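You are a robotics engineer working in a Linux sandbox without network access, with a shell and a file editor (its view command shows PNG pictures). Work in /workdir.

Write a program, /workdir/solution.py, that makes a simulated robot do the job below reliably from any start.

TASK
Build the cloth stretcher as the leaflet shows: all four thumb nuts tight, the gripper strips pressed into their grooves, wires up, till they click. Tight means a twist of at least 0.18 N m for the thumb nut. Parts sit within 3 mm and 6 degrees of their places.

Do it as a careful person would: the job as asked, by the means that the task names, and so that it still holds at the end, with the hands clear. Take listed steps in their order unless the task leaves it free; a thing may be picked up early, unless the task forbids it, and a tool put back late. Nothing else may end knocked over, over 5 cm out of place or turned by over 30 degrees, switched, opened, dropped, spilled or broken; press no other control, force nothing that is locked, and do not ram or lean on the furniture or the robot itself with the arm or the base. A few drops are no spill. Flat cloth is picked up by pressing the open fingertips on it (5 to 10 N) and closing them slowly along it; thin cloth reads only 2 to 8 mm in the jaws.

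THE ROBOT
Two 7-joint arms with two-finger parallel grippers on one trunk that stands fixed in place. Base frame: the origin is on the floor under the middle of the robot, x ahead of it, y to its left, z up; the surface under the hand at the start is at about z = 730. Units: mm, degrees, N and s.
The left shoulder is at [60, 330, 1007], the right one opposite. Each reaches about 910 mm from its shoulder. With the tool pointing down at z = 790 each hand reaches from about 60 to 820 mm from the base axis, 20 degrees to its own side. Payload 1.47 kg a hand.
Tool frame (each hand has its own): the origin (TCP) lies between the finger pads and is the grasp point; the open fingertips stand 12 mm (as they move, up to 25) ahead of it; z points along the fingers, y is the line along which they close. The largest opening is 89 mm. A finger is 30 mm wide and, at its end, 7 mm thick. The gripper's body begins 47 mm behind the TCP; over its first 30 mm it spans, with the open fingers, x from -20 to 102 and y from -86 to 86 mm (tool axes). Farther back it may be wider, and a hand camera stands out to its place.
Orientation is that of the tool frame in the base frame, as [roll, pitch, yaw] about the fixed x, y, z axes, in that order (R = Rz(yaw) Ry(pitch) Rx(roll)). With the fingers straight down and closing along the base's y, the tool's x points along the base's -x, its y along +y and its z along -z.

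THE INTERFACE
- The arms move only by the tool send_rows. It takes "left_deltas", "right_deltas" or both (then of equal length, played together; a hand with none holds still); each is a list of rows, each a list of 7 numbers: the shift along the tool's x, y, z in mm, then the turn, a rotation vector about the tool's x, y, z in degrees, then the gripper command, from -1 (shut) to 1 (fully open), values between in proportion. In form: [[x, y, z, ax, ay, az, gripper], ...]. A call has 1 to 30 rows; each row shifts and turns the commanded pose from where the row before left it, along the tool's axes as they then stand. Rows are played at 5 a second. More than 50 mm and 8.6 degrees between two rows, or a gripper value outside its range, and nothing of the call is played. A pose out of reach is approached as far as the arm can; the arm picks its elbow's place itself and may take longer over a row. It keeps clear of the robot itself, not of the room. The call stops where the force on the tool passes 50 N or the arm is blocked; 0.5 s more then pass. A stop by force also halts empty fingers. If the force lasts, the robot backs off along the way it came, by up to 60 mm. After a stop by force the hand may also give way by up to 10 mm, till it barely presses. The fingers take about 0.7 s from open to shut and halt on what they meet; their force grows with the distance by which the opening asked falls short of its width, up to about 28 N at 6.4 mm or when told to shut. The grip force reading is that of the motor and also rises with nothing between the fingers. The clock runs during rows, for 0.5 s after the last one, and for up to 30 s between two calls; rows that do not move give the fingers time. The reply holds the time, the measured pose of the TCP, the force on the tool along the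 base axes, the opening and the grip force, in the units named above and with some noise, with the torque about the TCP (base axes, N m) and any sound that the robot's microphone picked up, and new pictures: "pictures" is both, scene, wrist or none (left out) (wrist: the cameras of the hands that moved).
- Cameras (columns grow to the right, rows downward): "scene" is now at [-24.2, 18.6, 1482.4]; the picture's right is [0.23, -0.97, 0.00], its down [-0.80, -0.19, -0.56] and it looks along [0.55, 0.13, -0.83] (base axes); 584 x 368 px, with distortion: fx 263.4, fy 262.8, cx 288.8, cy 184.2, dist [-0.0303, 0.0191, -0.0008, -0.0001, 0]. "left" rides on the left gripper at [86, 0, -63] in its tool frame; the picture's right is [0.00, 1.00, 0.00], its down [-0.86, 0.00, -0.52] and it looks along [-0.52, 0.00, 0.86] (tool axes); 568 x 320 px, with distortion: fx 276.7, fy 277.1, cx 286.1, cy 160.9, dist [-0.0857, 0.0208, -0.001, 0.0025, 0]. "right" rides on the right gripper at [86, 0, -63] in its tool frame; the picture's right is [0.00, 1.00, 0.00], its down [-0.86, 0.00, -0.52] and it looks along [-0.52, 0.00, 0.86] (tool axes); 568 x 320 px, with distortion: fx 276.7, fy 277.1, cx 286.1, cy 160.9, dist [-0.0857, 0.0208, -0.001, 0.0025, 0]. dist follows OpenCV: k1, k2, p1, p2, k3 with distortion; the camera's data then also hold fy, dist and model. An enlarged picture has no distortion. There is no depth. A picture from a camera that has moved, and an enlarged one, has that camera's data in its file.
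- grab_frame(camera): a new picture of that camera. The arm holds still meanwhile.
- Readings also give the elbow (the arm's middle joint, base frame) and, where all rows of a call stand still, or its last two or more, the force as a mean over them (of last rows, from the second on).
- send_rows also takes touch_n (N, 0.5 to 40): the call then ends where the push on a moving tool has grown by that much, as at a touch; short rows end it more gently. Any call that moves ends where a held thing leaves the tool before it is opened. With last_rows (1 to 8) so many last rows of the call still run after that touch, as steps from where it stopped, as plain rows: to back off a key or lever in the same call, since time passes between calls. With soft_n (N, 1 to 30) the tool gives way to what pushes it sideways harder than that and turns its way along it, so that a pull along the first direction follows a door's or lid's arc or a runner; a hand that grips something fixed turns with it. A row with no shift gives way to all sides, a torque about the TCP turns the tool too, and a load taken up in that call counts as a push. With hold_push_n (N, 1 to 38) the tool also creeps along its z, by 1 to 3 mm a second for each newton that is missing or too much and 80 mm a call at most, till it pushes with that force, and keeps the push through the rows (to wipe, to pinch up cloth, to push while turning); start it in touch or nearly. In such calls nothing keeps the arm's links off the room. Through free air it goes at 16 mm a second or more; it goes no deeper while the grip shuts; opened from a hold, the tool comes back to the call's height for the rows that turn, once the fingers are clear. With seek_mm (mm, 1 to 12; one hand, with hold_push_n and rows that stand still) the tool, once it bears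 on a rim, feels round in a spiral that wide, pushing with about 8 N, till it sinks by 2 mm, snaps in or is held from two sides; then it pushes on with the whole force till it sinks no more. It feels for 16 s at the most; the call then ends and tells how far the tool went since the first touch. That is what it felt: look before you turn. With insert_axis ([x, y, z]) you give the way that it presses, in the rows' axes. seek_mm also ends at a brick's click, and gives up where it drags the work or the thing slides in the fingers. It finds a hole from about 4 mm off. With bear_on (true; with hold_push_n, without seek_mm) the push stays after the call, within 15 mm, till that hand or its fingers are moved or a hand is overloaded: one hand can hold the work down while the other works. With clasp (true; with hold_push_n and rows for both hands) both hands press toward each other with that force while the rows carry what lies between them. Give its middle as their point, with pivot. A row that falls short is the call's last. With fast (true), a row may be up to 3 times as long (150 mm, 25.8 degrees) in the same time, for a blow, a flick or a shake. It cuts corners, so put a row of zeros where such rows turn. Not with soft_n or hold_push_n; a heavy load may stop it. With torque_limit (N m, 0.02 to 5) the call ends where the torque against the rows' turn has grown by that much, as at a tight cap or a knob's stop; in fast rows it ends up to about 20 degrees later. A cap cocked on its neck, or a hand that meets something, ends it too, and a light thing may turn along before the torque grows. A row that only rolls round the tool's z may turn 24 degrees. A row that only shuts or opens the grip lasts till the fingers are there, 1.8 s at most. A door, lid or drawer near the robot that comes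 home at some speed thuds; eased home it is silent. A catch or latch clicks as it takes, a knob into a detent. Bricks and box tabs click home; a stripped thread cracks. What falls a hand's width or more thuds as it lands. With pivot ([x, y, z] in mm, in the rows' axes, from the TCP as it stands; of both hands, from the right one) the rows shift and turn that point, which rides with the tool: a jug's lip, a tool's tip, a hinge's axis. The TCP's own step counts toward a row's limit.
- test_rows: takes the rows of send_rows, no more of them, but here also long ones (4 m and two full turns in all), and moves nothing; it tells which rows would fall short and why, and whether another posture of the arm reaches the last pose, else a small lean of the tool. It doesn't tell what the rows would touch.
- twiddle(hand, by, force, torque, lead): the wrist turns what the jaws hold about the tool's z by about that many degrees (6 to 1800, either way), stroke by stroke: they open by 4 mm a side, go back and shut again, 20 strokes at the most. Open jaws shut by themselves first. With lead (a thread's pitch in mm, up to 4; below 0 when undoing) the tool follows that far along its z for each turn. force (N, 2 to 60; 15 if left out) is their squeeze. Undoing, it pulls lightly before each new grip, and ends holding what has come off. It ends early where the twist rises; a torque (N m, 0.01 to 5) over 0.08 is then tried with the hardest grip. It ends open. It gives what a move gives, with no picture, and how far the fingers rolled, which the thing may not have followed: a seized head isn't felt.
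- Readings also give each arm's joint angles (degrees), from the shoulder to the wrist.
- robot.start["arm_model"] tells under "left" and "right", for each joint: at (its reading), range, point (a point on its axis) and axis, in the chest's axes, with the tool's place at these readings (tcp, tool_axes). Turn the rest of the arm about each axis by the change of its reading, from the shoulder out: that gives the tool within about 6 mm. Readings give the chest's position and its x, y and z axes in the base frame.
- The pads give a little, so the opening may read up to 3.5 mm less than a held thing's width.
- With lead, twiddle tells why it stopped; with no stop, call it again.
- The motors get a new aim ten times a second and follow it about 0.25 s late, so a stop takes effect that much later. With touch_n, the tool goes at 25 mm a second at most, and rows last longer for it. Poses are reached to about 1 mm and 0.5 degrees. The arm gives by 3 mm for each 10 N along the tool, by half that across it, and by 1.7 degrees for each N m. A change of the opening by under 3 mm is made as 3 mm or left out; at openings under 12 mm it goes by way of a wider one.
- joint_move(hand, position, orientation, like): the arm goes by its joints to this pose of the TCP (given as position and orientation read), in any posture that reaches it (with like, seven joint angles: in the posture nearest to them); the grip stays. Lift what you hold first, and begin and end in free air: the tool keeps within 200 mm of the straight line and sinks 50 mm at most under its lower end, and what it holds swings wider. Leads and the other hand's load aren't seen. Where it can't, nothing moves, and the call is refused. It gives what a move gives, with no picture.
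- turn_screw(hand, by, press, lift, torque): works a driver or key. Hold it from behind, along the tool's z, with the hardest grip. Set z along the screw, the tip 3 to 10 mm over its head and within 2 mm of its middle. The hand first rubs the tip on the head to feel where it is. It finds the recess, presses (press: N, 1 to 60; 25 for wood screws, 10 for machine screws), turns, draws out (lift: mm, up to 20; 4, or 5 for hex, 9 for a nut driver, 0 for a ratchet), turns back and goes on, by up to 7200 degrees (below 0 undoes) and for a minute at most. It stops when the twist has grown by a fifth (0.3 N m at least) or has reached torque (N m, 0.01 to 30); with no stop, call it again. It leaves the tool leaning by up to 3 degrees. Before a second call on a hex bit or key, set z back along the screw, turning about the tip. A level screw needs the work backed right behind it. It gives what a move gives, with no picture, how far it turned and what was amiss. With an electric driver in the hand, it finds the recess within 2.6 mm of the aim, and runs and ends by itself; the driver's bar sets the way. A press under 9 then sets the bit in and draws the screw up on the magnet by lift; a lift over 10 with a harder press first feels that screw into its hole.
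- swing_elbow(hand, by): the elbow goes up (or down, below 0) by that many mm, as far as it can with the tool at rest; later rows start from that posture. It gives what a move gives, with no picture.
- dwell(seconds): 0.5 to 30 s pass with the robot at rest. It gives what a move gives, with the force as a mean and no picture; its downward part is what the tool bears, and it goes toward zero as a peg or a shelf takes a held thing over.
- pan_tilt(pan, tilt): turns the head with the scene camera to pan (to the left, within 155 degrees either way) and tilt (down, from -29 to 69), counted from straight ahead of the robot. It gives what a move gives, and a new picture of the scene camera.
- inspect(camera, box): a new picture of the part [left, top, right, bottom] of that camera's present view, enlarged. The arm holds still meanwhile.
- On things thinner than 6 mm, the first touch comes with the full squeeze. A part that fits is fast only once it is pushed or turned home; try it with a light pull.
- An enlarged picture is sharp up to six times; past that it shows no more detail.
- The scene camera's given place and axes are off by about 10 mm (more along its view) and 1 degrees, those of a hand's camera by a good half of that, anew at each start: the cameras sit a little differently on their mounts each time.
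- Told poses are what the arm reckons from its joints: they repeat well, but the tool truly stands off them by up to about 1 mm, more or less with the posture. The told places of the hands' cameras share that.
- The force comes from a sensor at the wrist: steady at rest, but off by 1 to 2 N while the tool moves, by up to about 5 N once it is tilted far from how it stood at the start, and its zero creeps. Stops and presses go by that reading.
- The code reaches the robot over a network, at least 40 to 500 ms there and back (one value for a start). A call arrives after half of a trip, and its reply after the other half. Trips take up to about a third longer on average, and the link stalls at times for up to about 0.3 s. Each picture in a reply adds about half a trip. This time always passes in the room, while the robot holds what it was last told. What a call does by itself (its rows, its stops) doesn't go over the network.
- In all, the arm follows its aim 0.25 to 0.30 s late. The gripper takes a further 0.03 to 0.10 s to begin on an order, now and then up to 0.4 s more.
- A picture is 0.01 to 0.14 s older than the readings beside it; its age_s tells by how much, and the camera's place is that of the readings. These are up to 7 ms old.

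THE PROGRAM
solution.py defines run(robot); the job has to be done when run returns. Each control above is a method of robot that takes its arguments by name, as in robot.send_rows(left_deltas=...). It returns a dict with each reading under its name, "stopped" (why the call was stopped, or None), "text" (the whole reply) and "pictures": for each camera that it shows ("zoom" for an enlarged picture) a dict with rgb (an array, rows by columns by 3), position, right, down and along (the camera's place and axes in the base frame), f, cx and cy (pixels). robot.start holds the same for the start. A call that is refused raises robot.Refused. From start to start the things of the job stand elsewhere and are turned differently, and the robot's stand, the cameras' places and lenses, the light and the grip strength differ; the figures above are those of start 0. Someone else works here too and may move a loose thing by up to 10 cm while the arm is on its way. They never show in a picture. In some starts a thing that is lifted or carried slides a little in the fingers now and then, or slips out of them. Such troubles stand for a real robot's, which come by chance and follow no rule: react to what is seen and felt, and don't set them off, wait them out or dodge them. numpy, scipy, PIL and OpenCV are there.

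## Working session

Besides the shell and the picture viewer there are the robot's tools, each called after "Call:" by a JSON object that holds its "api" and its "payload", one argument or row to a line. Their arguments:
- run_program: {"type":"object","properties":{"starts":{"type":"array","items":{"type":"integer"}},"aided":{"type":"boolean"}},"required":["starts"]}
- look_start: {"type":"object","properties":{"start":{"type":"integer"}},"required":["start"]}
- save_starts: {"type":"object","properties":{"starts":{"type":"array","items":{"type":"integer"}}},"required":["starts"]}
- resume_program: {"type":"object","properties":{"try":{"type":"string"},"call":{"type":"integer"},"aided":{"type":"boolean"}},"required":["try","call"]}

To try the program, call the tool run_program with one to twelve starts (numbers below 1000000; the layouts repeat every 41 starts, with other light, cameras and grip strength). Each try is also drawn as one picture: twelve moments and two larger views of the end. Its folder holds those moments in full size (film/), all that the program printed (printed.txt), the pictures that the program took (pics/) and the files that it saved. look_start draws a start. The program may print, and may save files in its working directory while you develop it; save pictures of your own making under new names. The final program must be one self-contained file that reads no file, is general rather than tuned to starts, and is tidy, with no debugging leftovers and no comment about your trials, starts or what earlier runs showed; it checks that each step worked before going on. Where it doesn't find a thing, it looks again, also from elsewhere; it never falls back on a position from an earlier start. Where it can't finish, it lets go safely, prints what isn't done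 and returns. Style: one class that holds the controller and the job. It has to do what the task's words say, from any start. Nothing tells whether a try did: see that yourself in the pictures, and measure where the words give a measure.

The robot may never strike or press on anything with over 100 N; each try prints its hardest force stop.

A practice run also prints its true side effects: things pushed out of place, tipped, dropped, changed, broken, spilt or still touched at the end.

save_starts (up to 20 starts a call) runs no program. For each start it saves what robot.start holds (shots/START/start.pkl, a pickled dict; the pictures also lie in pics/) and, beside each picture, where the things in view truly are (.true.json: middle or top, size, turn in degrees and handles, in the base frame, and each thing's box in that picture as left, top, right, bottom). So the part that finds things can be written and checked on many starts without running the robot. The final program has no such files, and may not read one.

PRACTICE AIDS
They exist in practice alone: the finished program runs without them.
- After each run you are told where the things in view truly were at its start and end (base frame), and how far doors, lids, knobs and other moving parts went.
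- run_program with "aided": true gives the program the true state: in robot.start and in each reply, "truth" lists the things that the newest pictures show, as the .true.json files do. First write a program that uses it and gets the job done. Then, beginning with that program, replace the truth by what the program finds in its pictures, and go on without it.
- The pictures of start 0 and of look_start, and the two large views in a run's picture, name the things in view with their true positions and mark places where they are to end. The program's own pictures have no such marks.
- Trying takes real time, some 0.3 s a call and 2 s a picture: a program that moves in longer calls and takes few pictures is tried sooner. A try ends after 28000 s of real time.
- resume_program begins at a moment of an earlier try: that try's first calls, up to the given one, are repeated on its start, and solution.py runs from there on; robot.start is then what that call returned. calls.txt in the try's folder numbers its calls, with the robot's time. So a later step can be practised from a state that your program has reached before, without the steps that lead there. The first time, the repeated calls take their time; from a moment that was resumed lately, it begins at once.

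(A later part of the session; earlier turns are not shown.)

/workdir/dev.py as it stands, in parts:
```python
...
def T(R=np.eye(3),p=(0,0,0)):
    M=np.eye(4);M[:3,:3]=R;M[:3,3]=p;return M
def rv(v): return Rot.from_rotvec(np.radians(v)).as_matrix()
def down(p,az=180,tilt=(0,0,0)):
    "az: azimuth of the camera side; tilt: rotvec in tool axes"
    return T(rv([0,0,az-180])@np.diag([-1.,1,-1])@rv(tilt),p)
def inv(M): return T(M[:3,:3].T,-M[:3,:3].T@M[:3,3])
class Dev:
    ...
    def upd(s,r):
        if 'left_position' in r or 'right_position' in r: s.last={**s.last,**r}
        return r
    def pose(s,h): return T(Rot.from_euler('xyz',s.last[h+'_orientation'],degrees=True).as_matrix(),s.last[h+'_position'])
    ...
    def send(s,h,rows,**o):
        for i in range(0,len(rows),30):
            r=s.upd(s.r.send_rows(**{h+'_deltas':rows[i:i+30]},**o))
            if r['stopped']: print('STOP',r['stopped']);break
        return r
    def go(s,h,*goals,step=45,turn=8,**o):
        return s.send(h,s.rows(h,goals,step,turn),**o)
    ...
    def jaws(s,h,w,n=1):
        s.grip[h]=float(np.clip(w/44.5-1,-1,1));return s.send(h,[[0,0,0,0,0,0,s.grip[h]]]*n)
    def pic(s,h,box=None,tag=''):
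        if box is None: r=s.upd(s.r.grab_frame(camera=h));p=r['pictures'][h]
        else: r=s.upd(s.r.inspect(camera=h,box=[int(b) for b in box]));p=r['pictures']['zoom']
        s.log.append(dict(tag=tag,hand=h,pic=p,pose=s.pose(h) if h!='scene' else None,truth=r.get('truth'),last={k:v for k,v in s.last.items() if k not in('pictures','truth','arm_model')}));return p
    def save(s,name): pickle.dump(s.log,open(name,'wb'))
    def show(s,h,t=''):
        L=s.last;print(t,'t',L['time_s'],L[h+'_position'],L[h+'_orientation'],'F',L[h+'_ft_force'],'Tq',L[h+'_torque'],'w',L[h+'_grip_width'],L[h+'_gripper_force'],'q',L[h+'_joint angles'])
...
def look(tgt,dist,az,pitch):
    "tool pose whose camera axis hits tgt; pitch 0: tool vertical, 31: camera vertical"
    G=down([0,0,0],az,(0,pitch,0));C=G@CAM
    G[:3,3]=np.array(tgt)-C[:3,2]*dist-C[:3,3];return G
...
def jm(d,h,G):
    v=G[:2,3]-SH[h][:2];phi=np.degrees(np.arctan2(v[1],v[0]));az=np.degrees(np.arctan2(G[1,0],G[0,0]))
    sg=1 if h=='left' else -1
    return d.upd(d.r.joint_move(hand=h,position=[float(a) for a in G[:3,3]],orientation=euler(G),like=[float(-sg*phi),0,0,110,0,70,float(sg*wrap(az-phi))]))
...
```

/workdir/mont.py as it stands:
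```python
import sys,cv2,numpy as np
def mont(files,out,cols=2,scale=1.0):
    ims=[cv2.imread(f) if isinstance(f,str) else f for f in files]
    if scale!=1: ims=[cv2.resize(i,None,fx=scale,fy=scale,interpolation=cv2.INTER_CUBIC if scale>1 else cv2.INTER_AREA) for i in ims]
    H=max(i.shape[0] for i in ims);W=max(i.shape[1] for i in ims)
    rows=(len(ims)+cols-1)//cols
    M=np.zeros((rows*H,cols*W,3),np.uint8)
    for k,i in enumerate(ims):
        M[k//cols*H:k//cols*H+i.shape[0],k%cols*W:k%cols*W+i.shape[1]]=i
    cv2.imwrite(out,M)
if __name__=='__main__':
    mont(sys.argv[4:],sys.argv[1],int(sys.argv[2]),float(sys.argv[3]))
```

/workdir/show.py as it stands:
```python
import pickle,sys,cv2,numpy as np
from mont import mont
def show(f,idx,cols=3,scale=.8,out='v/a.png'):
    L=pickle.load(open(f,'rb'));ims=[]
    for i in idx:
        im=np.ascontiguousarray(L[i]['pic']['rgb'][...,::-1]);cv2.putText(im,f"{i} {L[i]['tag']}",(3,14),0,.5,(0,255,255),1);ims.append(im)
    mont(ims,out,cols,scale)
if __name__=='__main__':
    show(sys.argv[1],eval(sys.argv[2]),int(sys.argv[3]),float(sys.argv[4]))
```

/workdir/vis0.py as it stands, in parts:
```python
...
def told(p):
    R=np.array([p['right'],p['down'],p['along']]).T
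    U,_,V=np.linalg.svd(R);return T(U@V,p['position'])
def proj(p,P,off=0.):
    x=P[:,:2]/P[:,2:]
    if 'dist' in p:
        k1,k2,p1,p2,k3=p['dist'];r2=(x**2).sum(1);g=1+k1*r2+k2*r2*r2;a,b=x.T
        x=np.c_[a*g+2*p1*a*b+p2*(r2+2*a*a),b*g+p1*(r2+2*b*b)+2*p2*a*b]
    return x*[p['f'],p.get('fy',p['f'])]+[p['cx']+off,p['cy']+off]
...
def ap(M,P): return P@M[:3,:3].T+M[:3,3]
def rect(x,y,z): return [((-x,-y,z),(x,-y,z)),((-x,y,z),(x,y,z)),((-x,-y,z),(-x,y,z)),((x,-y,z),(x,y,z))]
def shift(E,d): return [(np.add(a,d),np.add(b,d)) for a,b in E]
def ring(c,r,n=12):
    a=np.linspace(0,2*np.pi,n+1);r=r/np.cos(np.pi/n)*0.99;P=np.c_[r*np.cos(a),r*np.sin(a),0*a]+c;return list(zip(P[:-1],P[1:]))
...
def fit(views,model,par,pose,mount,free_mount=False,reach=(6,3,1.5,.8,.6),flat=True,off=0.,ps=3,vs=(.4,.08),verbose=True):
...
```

View /workdir/v/a.png

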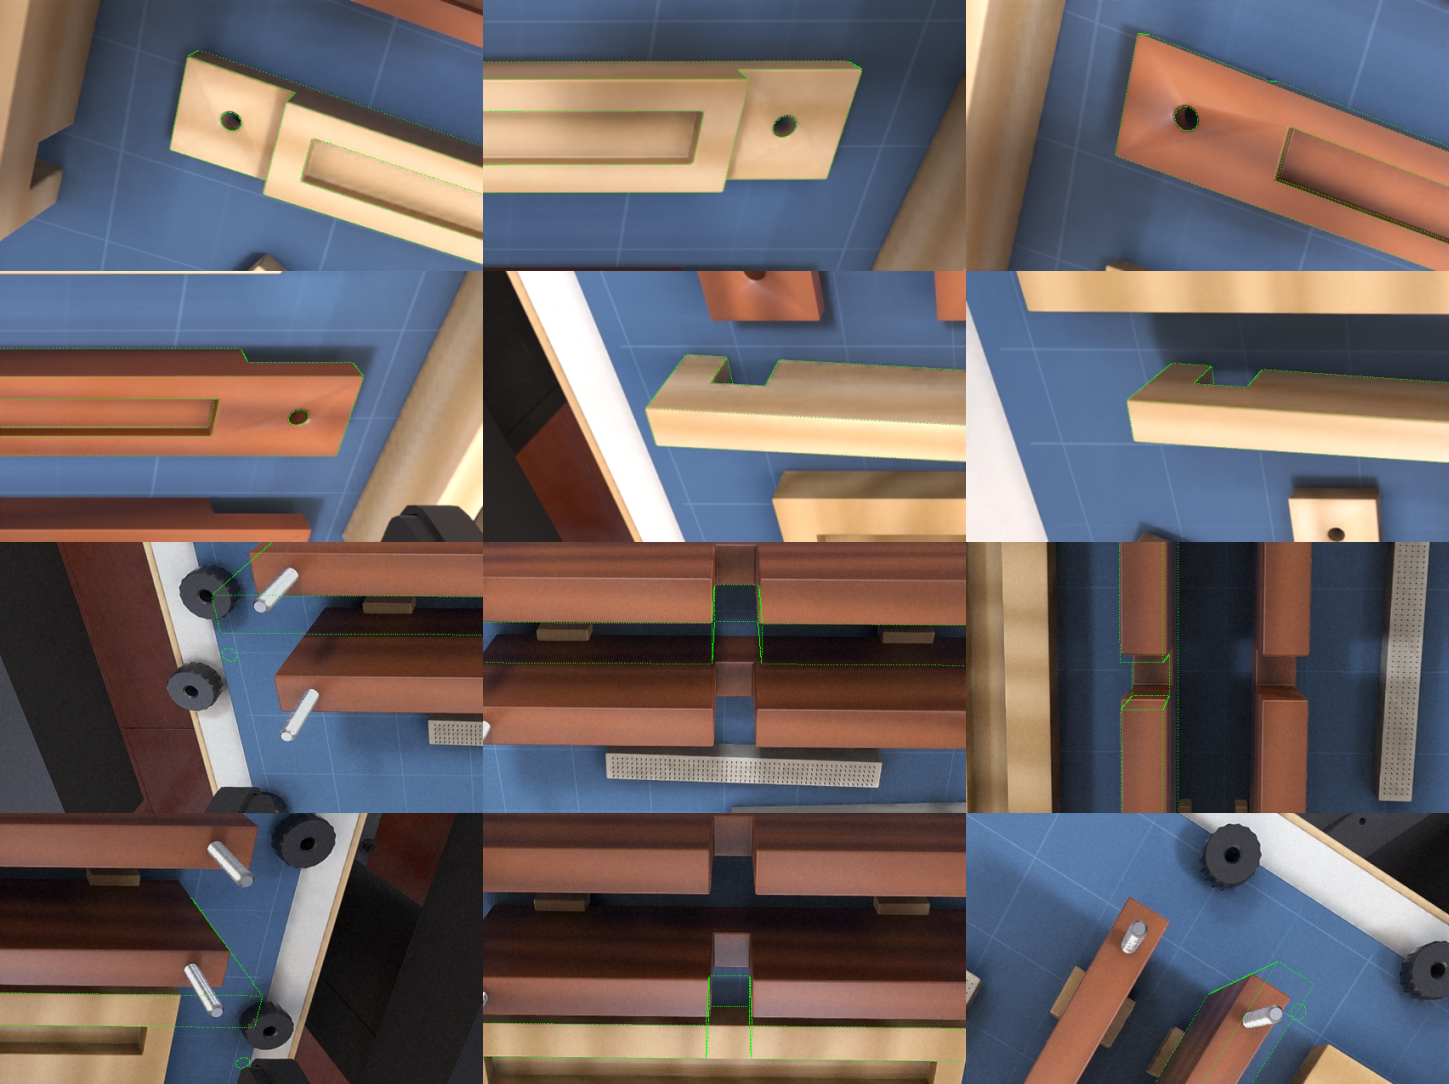

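```bash
cd /workdir; cat > g3.py <<'E'
from vis0 import *
from mont import mont
L=pickle.load(open('runs/005_start1/log.pkl','rb'))
mo=pickle.load(open('mo2.pkl','rb'))
def prism(prof,y):
    E=[]
    for a,b in zip(prof,prof[1:]+prof[:1]):
        E+=[((a[0],s*y,a[1]),(b[0],s*y,b[1])) for s in(-1,1)]+[((a[0],-y,a[1]),(a[0],y,a[1]))]
    return E
out=[]
def cheek(l,w,H,n,nz,sx,sz,sr):
    return prism([(-l,0),(l,0),(l,H),(n,H),(n,nz),(-n,nz),(-n,H),(-l,H)],w)+sum([ring((s*sx,0,sz),sr,8) for s in(-1,1)],[]),[((-l,-w,0),(l,w,nz)),((n,-w,0),(l,w,H)),((-l,-w,0),(-n,w,H)),((-l,-w-54,0),(l,w-54,H))]
V=[l for l in L if l['tag']=='cheek']
r=fit(V,cheek,dict(l=115,w=9,H=70,n=8.5,nz=34,sx=100,sz=100,sr=3),T(p=[453,-238,738]),mo,reach=(6,4,3,2,1,.6,.4));out+=[r[3][i] for i in(1,2,8,13,14,19)]
def strip(l,w,H): return prism([(-l,0),(l,0),(l,H),(-l,H)],w),[((-l,-w,0),(l,w,H))]
r=fit([l for l in L if l['tag']=='strip'],strip,dict(l=70,w=8,H=14),T(rv([0,0,2]),[522,-391,738]),mo,reach=(4,3,2,1,.6,.4));out+=[r[3][1],r[3][4]]
def nut(r,H,c,h): return ring((0,0,H),r,24)+ring((0,0,H),c)+ring((0,0,H-1),h),[((-1,-1,0),(1,1,1))]
r=fit([l for l in L if l['tag']=='nut'],nut,dict(r=12.3,H=14,c=4.2,h=3.2),T(rv([0,0,2]),[285,-413,738]),mo,reach=(2,1.5,1,.6,.4));out+=[r[3][3]]
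def base(d): return rect(130,130,0)+sum([shift(rect(115.5,9.5,z),(0,s*100,0)) for s in(-1,1) for z in (0,-d)],[]),[((-130,-90.5,-18),(130,90.5,0)),((-130,109.5,-18),(130,130,0)),((-130,-130,-18),(130,-109.5,0)),((115.5,-130,-18),(130,130,0)),((-130,-130,-18),(-115.5,130,0))]
r=fit([l for l in L if l['tag']=='base' and 'dist' not in l['pic']],base,dict(d=10),T(p=[463.4,-60,756]),mo,reach=(2,1.5,1,.6,.4));out+=[r[3][0],r[3][5],r[3][22]]
mont(out,'v/a.png',3,.85)
E
time python3 g3.py
```

```text
cost 74.2 n 4319 {'l': 114.86, 'w': 8.76, 'H': 69.51, 'n': 8.48, 'nz': 28.28, 'sx': 100.22, 'sz': 99.82, 'sr': 1.97} pose [ 453.4  -238.53  738.11] [-0.03 -0.05 -0.28]
view rms [0.07 0.1  0.06 0.02 0.01 0.02]
cost 5.2 n 578 {'l': 69.89, 'w': 7.91, 'H': 12.02} pose [ 521.67 -391.83  738.13] [ 0.   -0.    1.95]
view rms [0.08 0.16 0.04 0.03 0.01 0.  ]
cost 5.0 n 238 {'r': 12.29, 'H': 13.17, 'c': 3.4, 'h': 3.33} pose [ 285.34 -413.49  737.99] [-0.  0.  2.]
view rms [0.08 0.06 0.02 0.01 0.01 0.  ]
cost 44.5 n 4064 {'d': 9.85} pose [463.44 -59.98 755.89] [-0.   -0.03 -0.28]
view rms [0.08 0.09 0.04 0.02 0.02 0.02]
real	0m22.610s
user	0m32.912s
sys	0m0.152s
```

View /workdir/v/a.png

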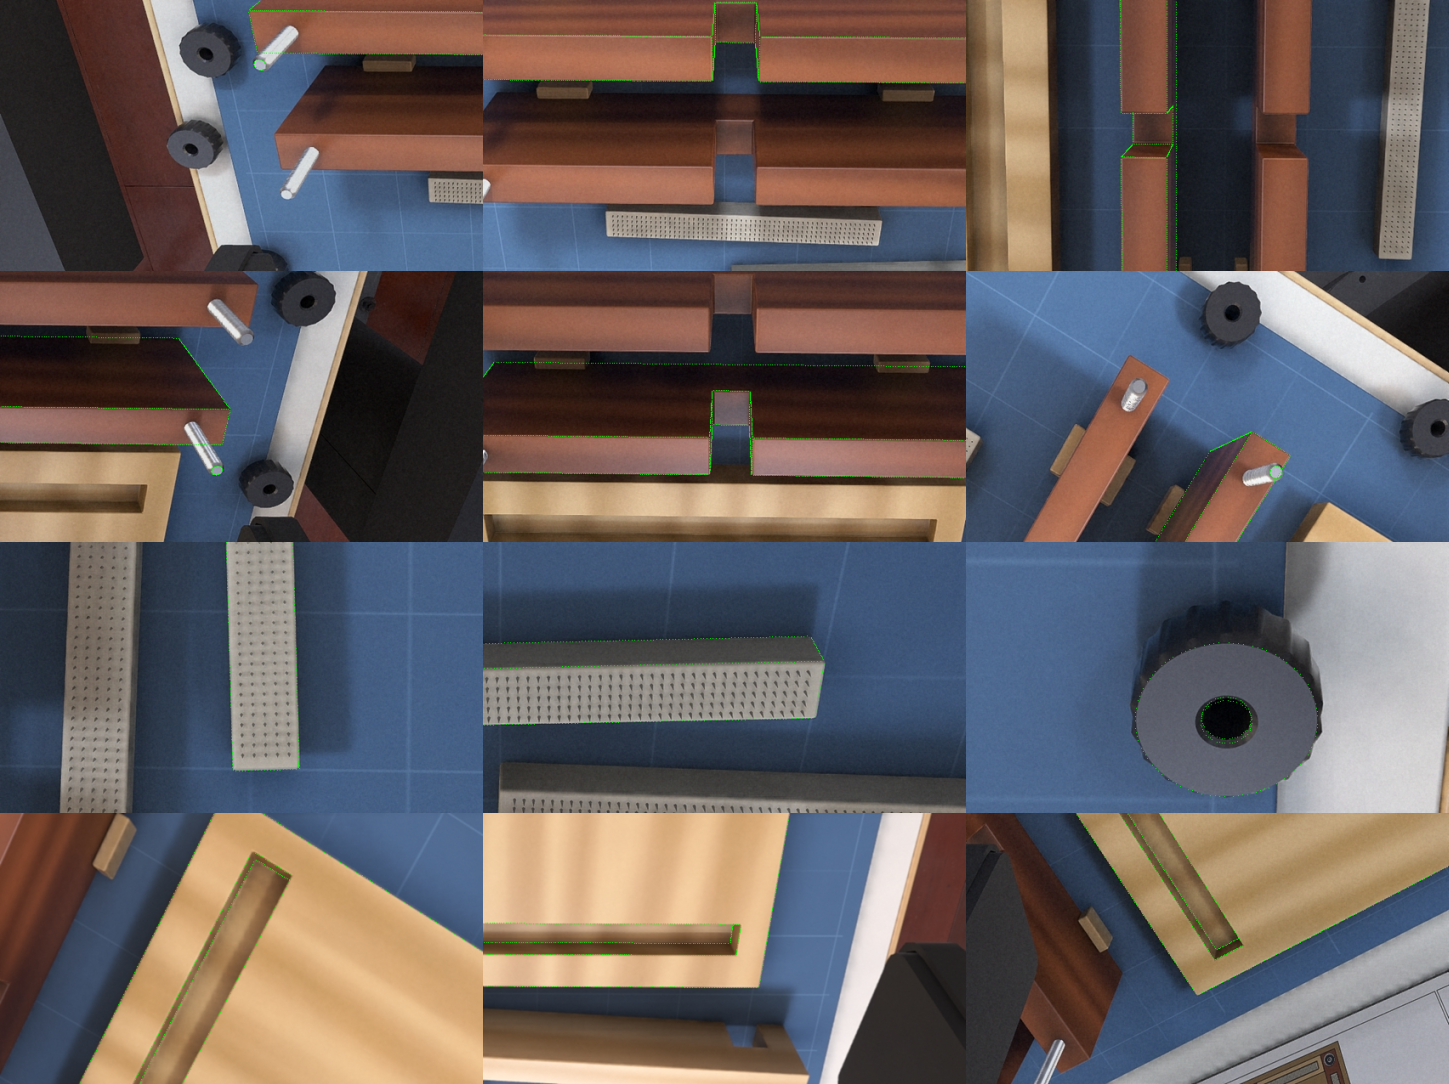

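```bash
cd /workdir; cat > solution.py <<'E'
import sys,os,time
sys.path.insert(0,'/workdir')
from dev import *
def run(robot):
    t0=time.time()
    d=Dev(robot);L='left';R='right'
    d.go(R,down([450,-350,1050],-170))
    r=jm(d,R,down([480,-250,1030],0))
    r=jm(d,L,down([420,250,1030],-30))
    for k in range(4):
        d.upd(robot.dwell(seconds=.5)); p=d.pic(L); print(d.last['left_position'],d.last['left_orientation'],p['position'],p['along'])
    for az in(0,-90):
        d.go(R,down([450,-150,1000],az))
        G=look([450,-150,1040],330,90,-55);d.go(L,G);d.show(L);d.upd(robot.dwell(seconds=.5))
        for w in((89,) if az==0 else (89,50,30,16,0)):
            d.jaws(R,w);d.upd(robot.dwell(seconds=.5));d.pic(L,tag=f'w{w}');d.log[-1]['other']=d.pose(R);d.show(R)
            d.pic(L,[130,100,440,275],tag=f'w{w}');d.log[-1]['other']=d.pose(R)
            d.pic(R,tag=f'own{w}')
        d.jaws(R,89)
    d.go(L,down([400,300,1000],0))
    d.jaws(R,0)
    d.go(R,down([462,-130,850],0))
    r=d.go(R,down([462,-130,760],0),touch_n=4); print(r['text'][:300]);d.show(R,'touch')
    z=d.pose(R)[2,3]
    for k in range(3): d.send(R,[[0,0,1,0,0,0,-1],[0,0,0,0,0,0,-1],[0,0,0,0,0,0,-1]]);d.show(R,'press')
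    for k in range(3): d.send(R,[[0,0,0,0,0,0,-1]]*3);d.show(R,'still')
    d.go(R,down([462,-130,850],0));d.show(R,'up')
    d.go(R,down([620,-60,850],90),down([612,-60,z-8],90));d.show(R,'behind')
    for k in range(8):
        P=d.pose(R);P[0,3]-=5;r=d.go(R,P,step=1.5,touch_n=25,pictures='wrist');d.show(R,'push');print([t['centre'] for t in r['truth'] if 'base' in t['name']])
    d.go(R,T(p=[5,0,100])@d.pose(R))
    d.save('log.pkl'); print(time.time()-t0)
E
```

```text
(no output)
```

Call:
{"api": "run_program", "payload": {
  "starts": [1],
  "aided": true
}}

```text
start 1: the program ran to its end; ended at 79 s after 70 calls; force stops 0; side effects: none; picture: runs/006_start1/film.png
truly, at the start (base frame, mm): side cheek middle [452.0, -238.0, 788.0], turned 0.0 degrees; side cheek middle [452.0, -292.0, 788.0], turned 0.0 degrees; brace middle [431.0, 111.0, 756.0], turned -4.0 degrees; cross rail middle [620.0, 286.0, 747.0], turned -117.0 degrees; cross rail middle [497.0, 268.0, 747.0], turned -90.0 degrees; side rail middle [422.0, 268.0, 747.0], turned -90.0 degrees; side rail middle [347.0, 268.0, 747.0], turned -90.0 degrees; thumb nut middle [279.0, -164.0, 745.0], turned 41.0 degrees; thumb nut middle [285.0, -413.0, 745.0], turned -169.0 degrees; thumb nut middle [285.0, -272.0, 745.0], turned 180.0 degrees; thumb nut middle [260.0, -331.0, 737.0], turned 75.0 degrees; gripper strip middle [457.0, -353.0, 746.0], turned -2.0 degrees; gripper strip middle [521.0, -391.0, 746.0], turned 2.0 degrees; gripper strip middle [641.0, -540.0, 738.0], turned -139.0 degrees; gripper strip middle [353.0, -551.0, 743.0], turned -75.0 degrees; stretcher base middle [462.0, -60.0, 747.0], turned -90.0 degrees
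truly, at the end (base frame, mm): side cheek middle [452.0, -238.0, 788.0], turned 0.0 degrees; side cheek middle [452.0, -292.0, 788.0], turned 0.0 degrees; brace middle [431.0, 111.0, 756.0], turned -4.0 degrees; cross rail middle [620.0, 286.0, 747.0], turned -117.0 degrees; cross rail middle [497.0, 268.0, 747.0], turned -90.0 degrees; side rail middle [422.0, 268.0, 747.0], turned -90.0 degrees; side rail middle [347.0, 268.0, 747.0], turned -90.0 degrees; thumb nut middle [279.0, -164.0, 745.0], turned 41.0 degrees; thumb nut middle [285.0, -413.0, 745.0], turned -169.0 degrees; thumb nut middle [285.0, -272.0, 745.0], turned 180.0 degrees; thumb nut middle [260.0, -331.0, 737.0], turned 75.0 degrees; gripper strip middle [457.0, -353.0, 746.0], turned -2.0 degrees; gripper strip middle [521.0, -391.0, 746.0], turned 2.0 degrees; gripper strip middle [641.0, -540.0, 738.0], turned -139.0 degrees; gripper strip middle [353.0, -551.0, 743.0], turned -75.0 degrees; stretcher leaflet middle [760.0, -75.0, 863.0], turned -93.0 degrees
1 q [14.9, 15.1, 11.2, 133.3, -5.4, 31.8, 30.4]
press t 56.3 [462.2, -130.1, 780.5] [-179.9, -0.1, 0.0] F [-1.7, -0.9, 4.7] Tq [-0.03, 0.09, 0.0] w 0.0 21.7 q [14.9, 15.1, 11.2, 133.2, -5.4, 31.9, 30.4]
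press t 57.5 [462.2, -130.1, 780.5] [-179.9, -0.1, 0.0] F [-2.7, -1.5, 7.0] Tq [-0.04, 0.12, 0.01] w 0.0 22.1 q [14.9, 15.1, 11.2, 133.2, -5.4, 31.9, 30.4]
still t 58.8 [462.2, -130.1, 780.5] [-179.9, -0.1, 0.0] F [-2.7, -1.6, 7.1] Tq [-0.02, 0.13, 0.01] w 0.0 22.1 q [14.9, 15.1, 11.2, 133.2, -5.4, 31.9, 30.4]
still t 60.0 [462.2, -130.1, 780.5] [-179.9, -0.1, 0.0] F [-2.8, -1.4, 7.1] Tq [-0.03, 0.1, 0.01] w 0.0 21.3 q [14.9, 15.1, 11.2, 133.2, -5.4, 31.9, 30.4]
still t 61.2 [462.2, -130.0, 780.5] [-179.9, -0.1, 0.0] F [-2.6, -1.5, 7.0] Tq [-0.03, 0.12, 0.0] w 0.0 22.4 q [14.9, 15.1, 11.2, 133.2, -5.4, 31.9, 30.4]
up t 62.4 [461.3, -129.6, 847.7] [-180.0, -0.1, 0.0] F [0.4, 0.2, -0.3] Tq [-0.03, 0.06, 0.0] w 0.0 22.2 q [14.1, 6.1, 12.5, 131.2, -2.0, 42.8, 28.1]
behind t 66.0 [612.3, -60.6, 771.4] [-179.7, 0.1, 90.0] F [0.0, 0.0, -0.5] Tq [0.0, -0.01, 0.01] w 0.0 22.4 q [10.1, 43.7, 20.0, 90.0, -17.9, 49.8, -53.4]
push t 67.4 [607.7, -60.9, 771.6] [-179.7, 0.1, 90.0] F [-0.1, -0.3, -0.5] Tq [0.04, 0.0, 0.0] w 0.0 23.1 q [10.0, 42.9, 20.1, 91.4, -17.9, 49.2, -53.1]
[[462.0, -60.0, 747.0]]
push t 68.9 [602.4, -60.3, 772.6] [-179.7, 0.1, 90.0] F [0.5, -0.1, 0.9] Tq [0.01, -0.03, 0.0] w 0.0 23.3 q [9.9, 42.0, 20.2, 92.8, -17.9, 48.7, -52.7]
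[[462.0, -60.0, 747.0]]
push t 70.4 [599.0, -60.4, 772.8] [-179.9, 0.0, 89.9] F [2.8, -0.1, 1.7] Tq [0.06, -0.03, 0.0] w 0.0 22.8 q [9.8, 41.3, 20.3, 94.0, -17.9, 48.0, -52.4]
[[462.0, -60.0, 747.0]]
push t 71.9 [594.9, -61.1, 773.1] [-180.0, 0.1, 89.9] F [3.9, -0.1, 1.5] Tq [0.0, -0.06, -0.01] w 0.0 22.0 q [9.7, 40.5, 20.3, 95.3, -17.9, 47.4, -52.1]
[[458.0, -60.0, 747.0]]
push t 73.3 [590.7, -61.3, 772.9] [-180.0, 0.1, 89.9] F [4.1, -0.4, 1.3] Tq [0.04, -0.08, -0.01] w 0.0 23.4 q [9.7, 39.9, 20.4, 96.4, -17.9, 47.0, -51.8]
[[454.0, -60.0, 747.0]]
push t 74.8 [585.4, -60.9, 773.1] [-180.0, 0.1, 89.9] F [4.3, -0.3, 1.0] Tq [0.01, -0.06, 0.0] w 0.0 22.6 q [9.7, 39.1, 20.5, 97.8, -17.9, 46.4, -51.5]
[]
push t 76.3 [580.0, -60.7, 773.1] [-180.0, 0.1, 89.9] F [4.2, -0.5, 0.8] Tq [0.04, -0.07, -0.02] w 0.0 22.9 q [9.6, 38.4, 20.6, 99.1, -17.8, 45.9, -51.2]
[]
push t 77.8 [575.4, -60.9, 773.1] [-179.9, 0.1, 89.9] F [4.0, 0.1, 1.0] Tq [0.03, -0.06, -0.02] w 0.0 22.9 q [9.5, 37.7, 20.8, 100.3, -17.8, 45.4, -51.0]
[]
37.1945104598999
```

```bash
cd /workdir; head -c 2600 runs/006_start1/printed.txt | cut -c1-200; python3 show.py runs/006_start1/log.pkl "[4,5,6,7,8,11,14,17,18]" 3 0.85
```

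```text
[420.5, 249.9, 1030.2] [179.9, -0.3, -30.2] [ 494.9  206.9 1093.6] [-0.44  0.26 -0.86]
[420.5, 249.9, 1030.2] [179.9, -0.3, -30.2] [ 494.9  206.9 1093.6] [-0.44  0.26 -0.86]
[420.5, 249.9, 1030.2] [179.9, -0.3, -30.2] [ 494.9  206.9 1093.6] [-0.44  0.26 -0.86]
[420.5, 249.9, 1030.2] [179.9, -0.3, -30.2] [ 494.9  206.9 1093.6] [-0.44  0.26 -0.86]
 t 18.9 [449.9, 78.7, 1096.8] [-179.6, 54.7, 90.4] F [-0.1, -0.2, 0.2] Tq [0.05, -0.01, 0.01] w 88.8 0.0 q [8.1, -15.2, 2.2, 126.2, 59.3, 70.2, 77.9]
 t 22.0 [449.6, -150.5, 999.7] [180.0, 0.1, 0.0] F [0.0, 0.2, -0.4] Tq [-0.03, 0.0, 0.01] w 88.8 0.1 q [18.1, -8.9, 6.3, 121.0, 1.0, 67.9, 23.9]
 t 27.1 [450.7, 77.4, 1096.8] [-179.6, 55.2, 90.3] F [-0.2, -0.3, 0.2] Tq [0.03, 0.0, 0.02] w 88.8 0.1 q [8.2, -14.9, 2.1, 126.2, 59.9, 70.3, 77.5]
 t 30.1 [449.9, -149.8, 1000.1] [180.0, 0.2, -89.9] F [0.0, -0.1, -0.6] Tq [0.02, 0.01, -0.01] w 88.8 0.1 q [11.4, -9.0, 12.5, 121.0, 2.3, 67.8, 112.8]
 t 32.9 [449.9, -149.9, 1000.1] [180.0, 0.2, -89.9] F [0.0, 0.0, -0.5] Tq [0.0, 0.0, -0.01] w 50.0 0.0 q [11.4, -9.0, 12.5, 121.0, 2.3, 67.8, 112.8]
 t 35.4 [449.9, -149.8, 1000.1] [180.0, 0.2, -89.9] F [0.1, -0.1, -0.4] Tq [0.02, 0.02, 0.0] w 30.0 0.1 q [11.4, -9.0, 12.5, 121.0, 2.3, 67.8, 112.8]
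 t 37.9 [449.9, -149.9, 1000.1] [180.0, 0.2, -89.9] F [0.1, -0.1, -0.5] Tq [0.01, 0.01, 0.0] w 16.0 0.1 q [11.4, -9.0, 12.5, 121.0, 2.3, 67.8, 112.8]
 t 40.4 [449.9, -149.8, 1000.1] [180.0, 0.2, -89.9] F [-0.1, -0.1, -0.5] Tq [0.02, -0.01, 0.0] w 0.0 22.3 q [11.4, -9.0, 12.5, 121.0, 2.3, 67.8, 112.8]
STOP stopped in row 3 (right hand): the force on the tool changed by as much as was asked; the commanded pose now lies on the row's line, as far along as the tool got
time_s: 53.8
left_position: [398.6, 299.7, 1000.7]
left_orientation: [-179.9, -0.3, 0.4]
left_ft_force: [0.4, 0.2, -0.3]
left_torque: [-0.02, 0.05, 0.02]
left_grip_width: 88.8
left_gripper_force: 0.0
left_joint angles: [6.6, -26.9, -1.2, 137.0, -0.7, 69.6, 6.2]
left_elbow: [-25.0, 341.0, 1292.1]
rig
touch t 53.8 [462.1, -130.2, 780.6] [-179.9, -0.1, 0.0] F [0.2, 0.0, -0.1] Tq [-0.01, 0.03, 0.0] w 0.0 22.6 q [14.9, 15.1, 11.2, 133.3, -5.4, 31.8, 30.4]
press t 55.0 [462.2, -130.1, 780.6] [-179.9, -0.1, 0.0] F [-0.6, -0.5, 2.4] Tq [-0.01, 0.07, 0.0] w 0.0 22.1 q [14.9, 15.1, 11.2, 133.3, -5.4, 31.8, 30.4]
press t 56.3 [462.2, -130.1, 780.5] [-179.9, -0.1, 0.0] F [-1.7, -0.9, 4.7] Tq [-0.03, 0.09, 0.0] w 0.0 21.7 q [14.9, 15.1, 11.2, 133.2, -5.4, 31.9, 30.4]
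press t 57.5 [462.2, -130.1, 780.5] [-179.9, -0.1, 0.0] F [-2.7, -1.5, 7.0] Tq [-0.04, 0.12, 0.01] w 0.0 22.1 q [14.9, 15.1,
```

View /workdir/v/a.png

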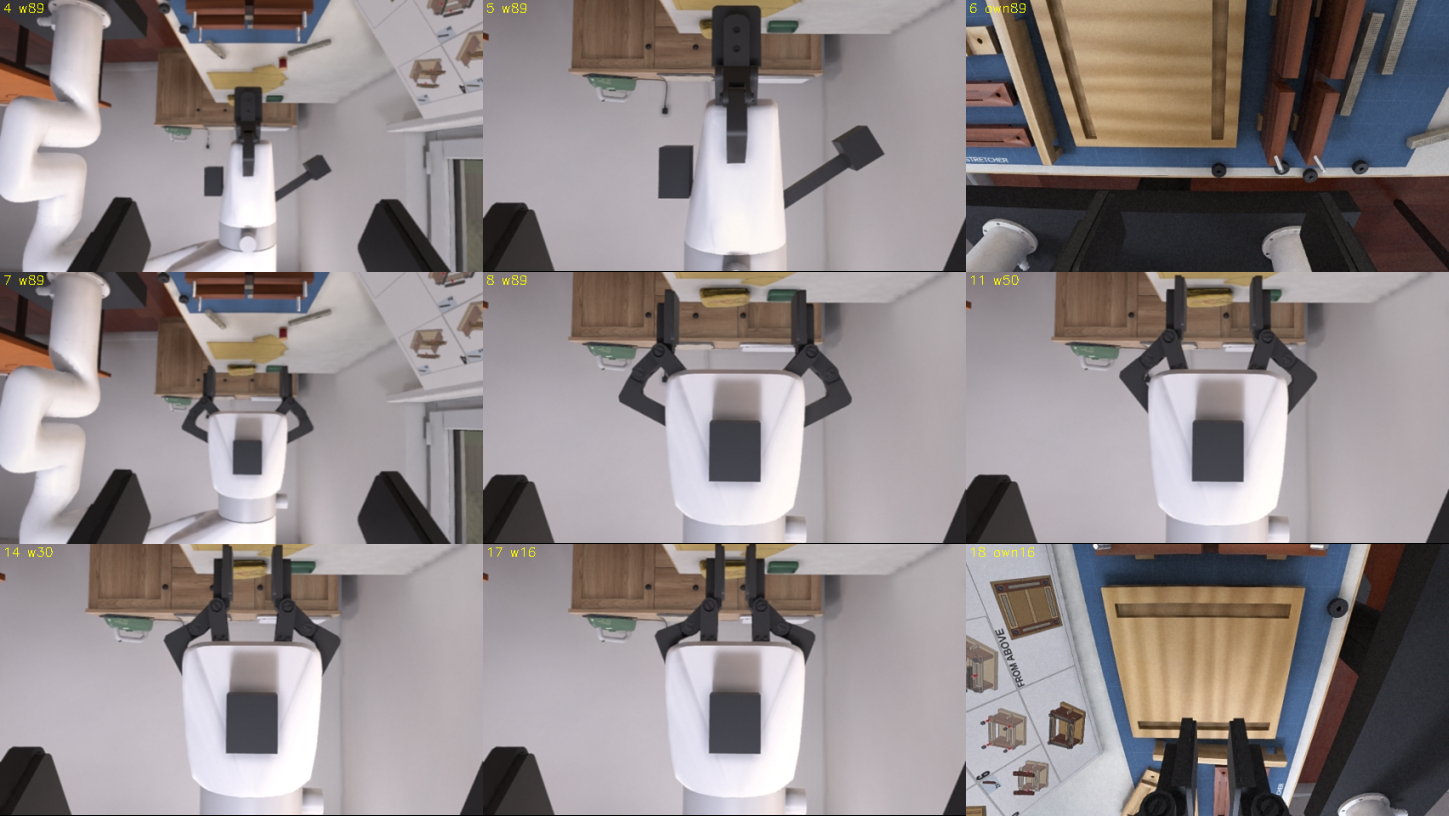

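```bash
cd /workdir; cat > g4.py <<'E'
from vis0 import *
from mont import mont
L=pickle.load(open('runs/006_start1/log.pkl','rb'))
mo=pickle.load(open('mo2.pkl','rb'))
out=[]
for i,ax in((4,0),(5,0),(8,1),(11,1),(14,1),(17,1)):
    l=L[i];M=inv(told(l['pic'])@mo['left'])@l['other']
    s=2 if i!=4 else 1.2;a,z=np.meshgrid((np.arange(460)-(230 if ax else 180))/s,-(np.arange(440)/s)+40)
    P=np.zeros(a.shape+(3,));P[...,ax]=a;P[...,2]=z
    uv=proj(l['pic'],ap(M,P.reshape(-1,3))).reshape(a.shape+(2,)).astype('f4')
    im=np.ascontiguousarray(cv2.remap(l['pic']['rgb'],uv[...,0],uv[...,1],cv2.INTER_CUBIC)[...,::-1])
    im=(255*(im/255.)**.6).astype('u1');g=20 if i!=4 else 40
    for k in range(-320,200,g):
        u=int((230 if ax else 180)+k*s);v=int((40-k)*s);o=im.copy()
        cv2.line(o,(u,0),(u,440),(0,0,255),1);cv2.line(o,(0,v),(460,v),(0,0,255),1);im=cv2.addWeighted(im,.7,o,.3,0)
        cv2.putText(im,str(k),(u-10,435),0,.35,(255,0,0));cv2.putText(im,str(k),(0,v),0,.35,(255,0,0))
    out.append(im);print(inv(M)[:3,3])
mont(out,'v/a.png',3,1)
E
time python3 g4.py
```

```text
[  -3.33 -314.06  -61.72]
[  -3.33 -314.06  -61.72]
[-312.16    2.28  -59.28]
[-312.26    2.28  -59.18]
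[-312.16    2.28  -59.18]
[-312.26    2.28  -59.18]
real	0m0.473s
user	0m0.741s
sys	0m0.070s
```

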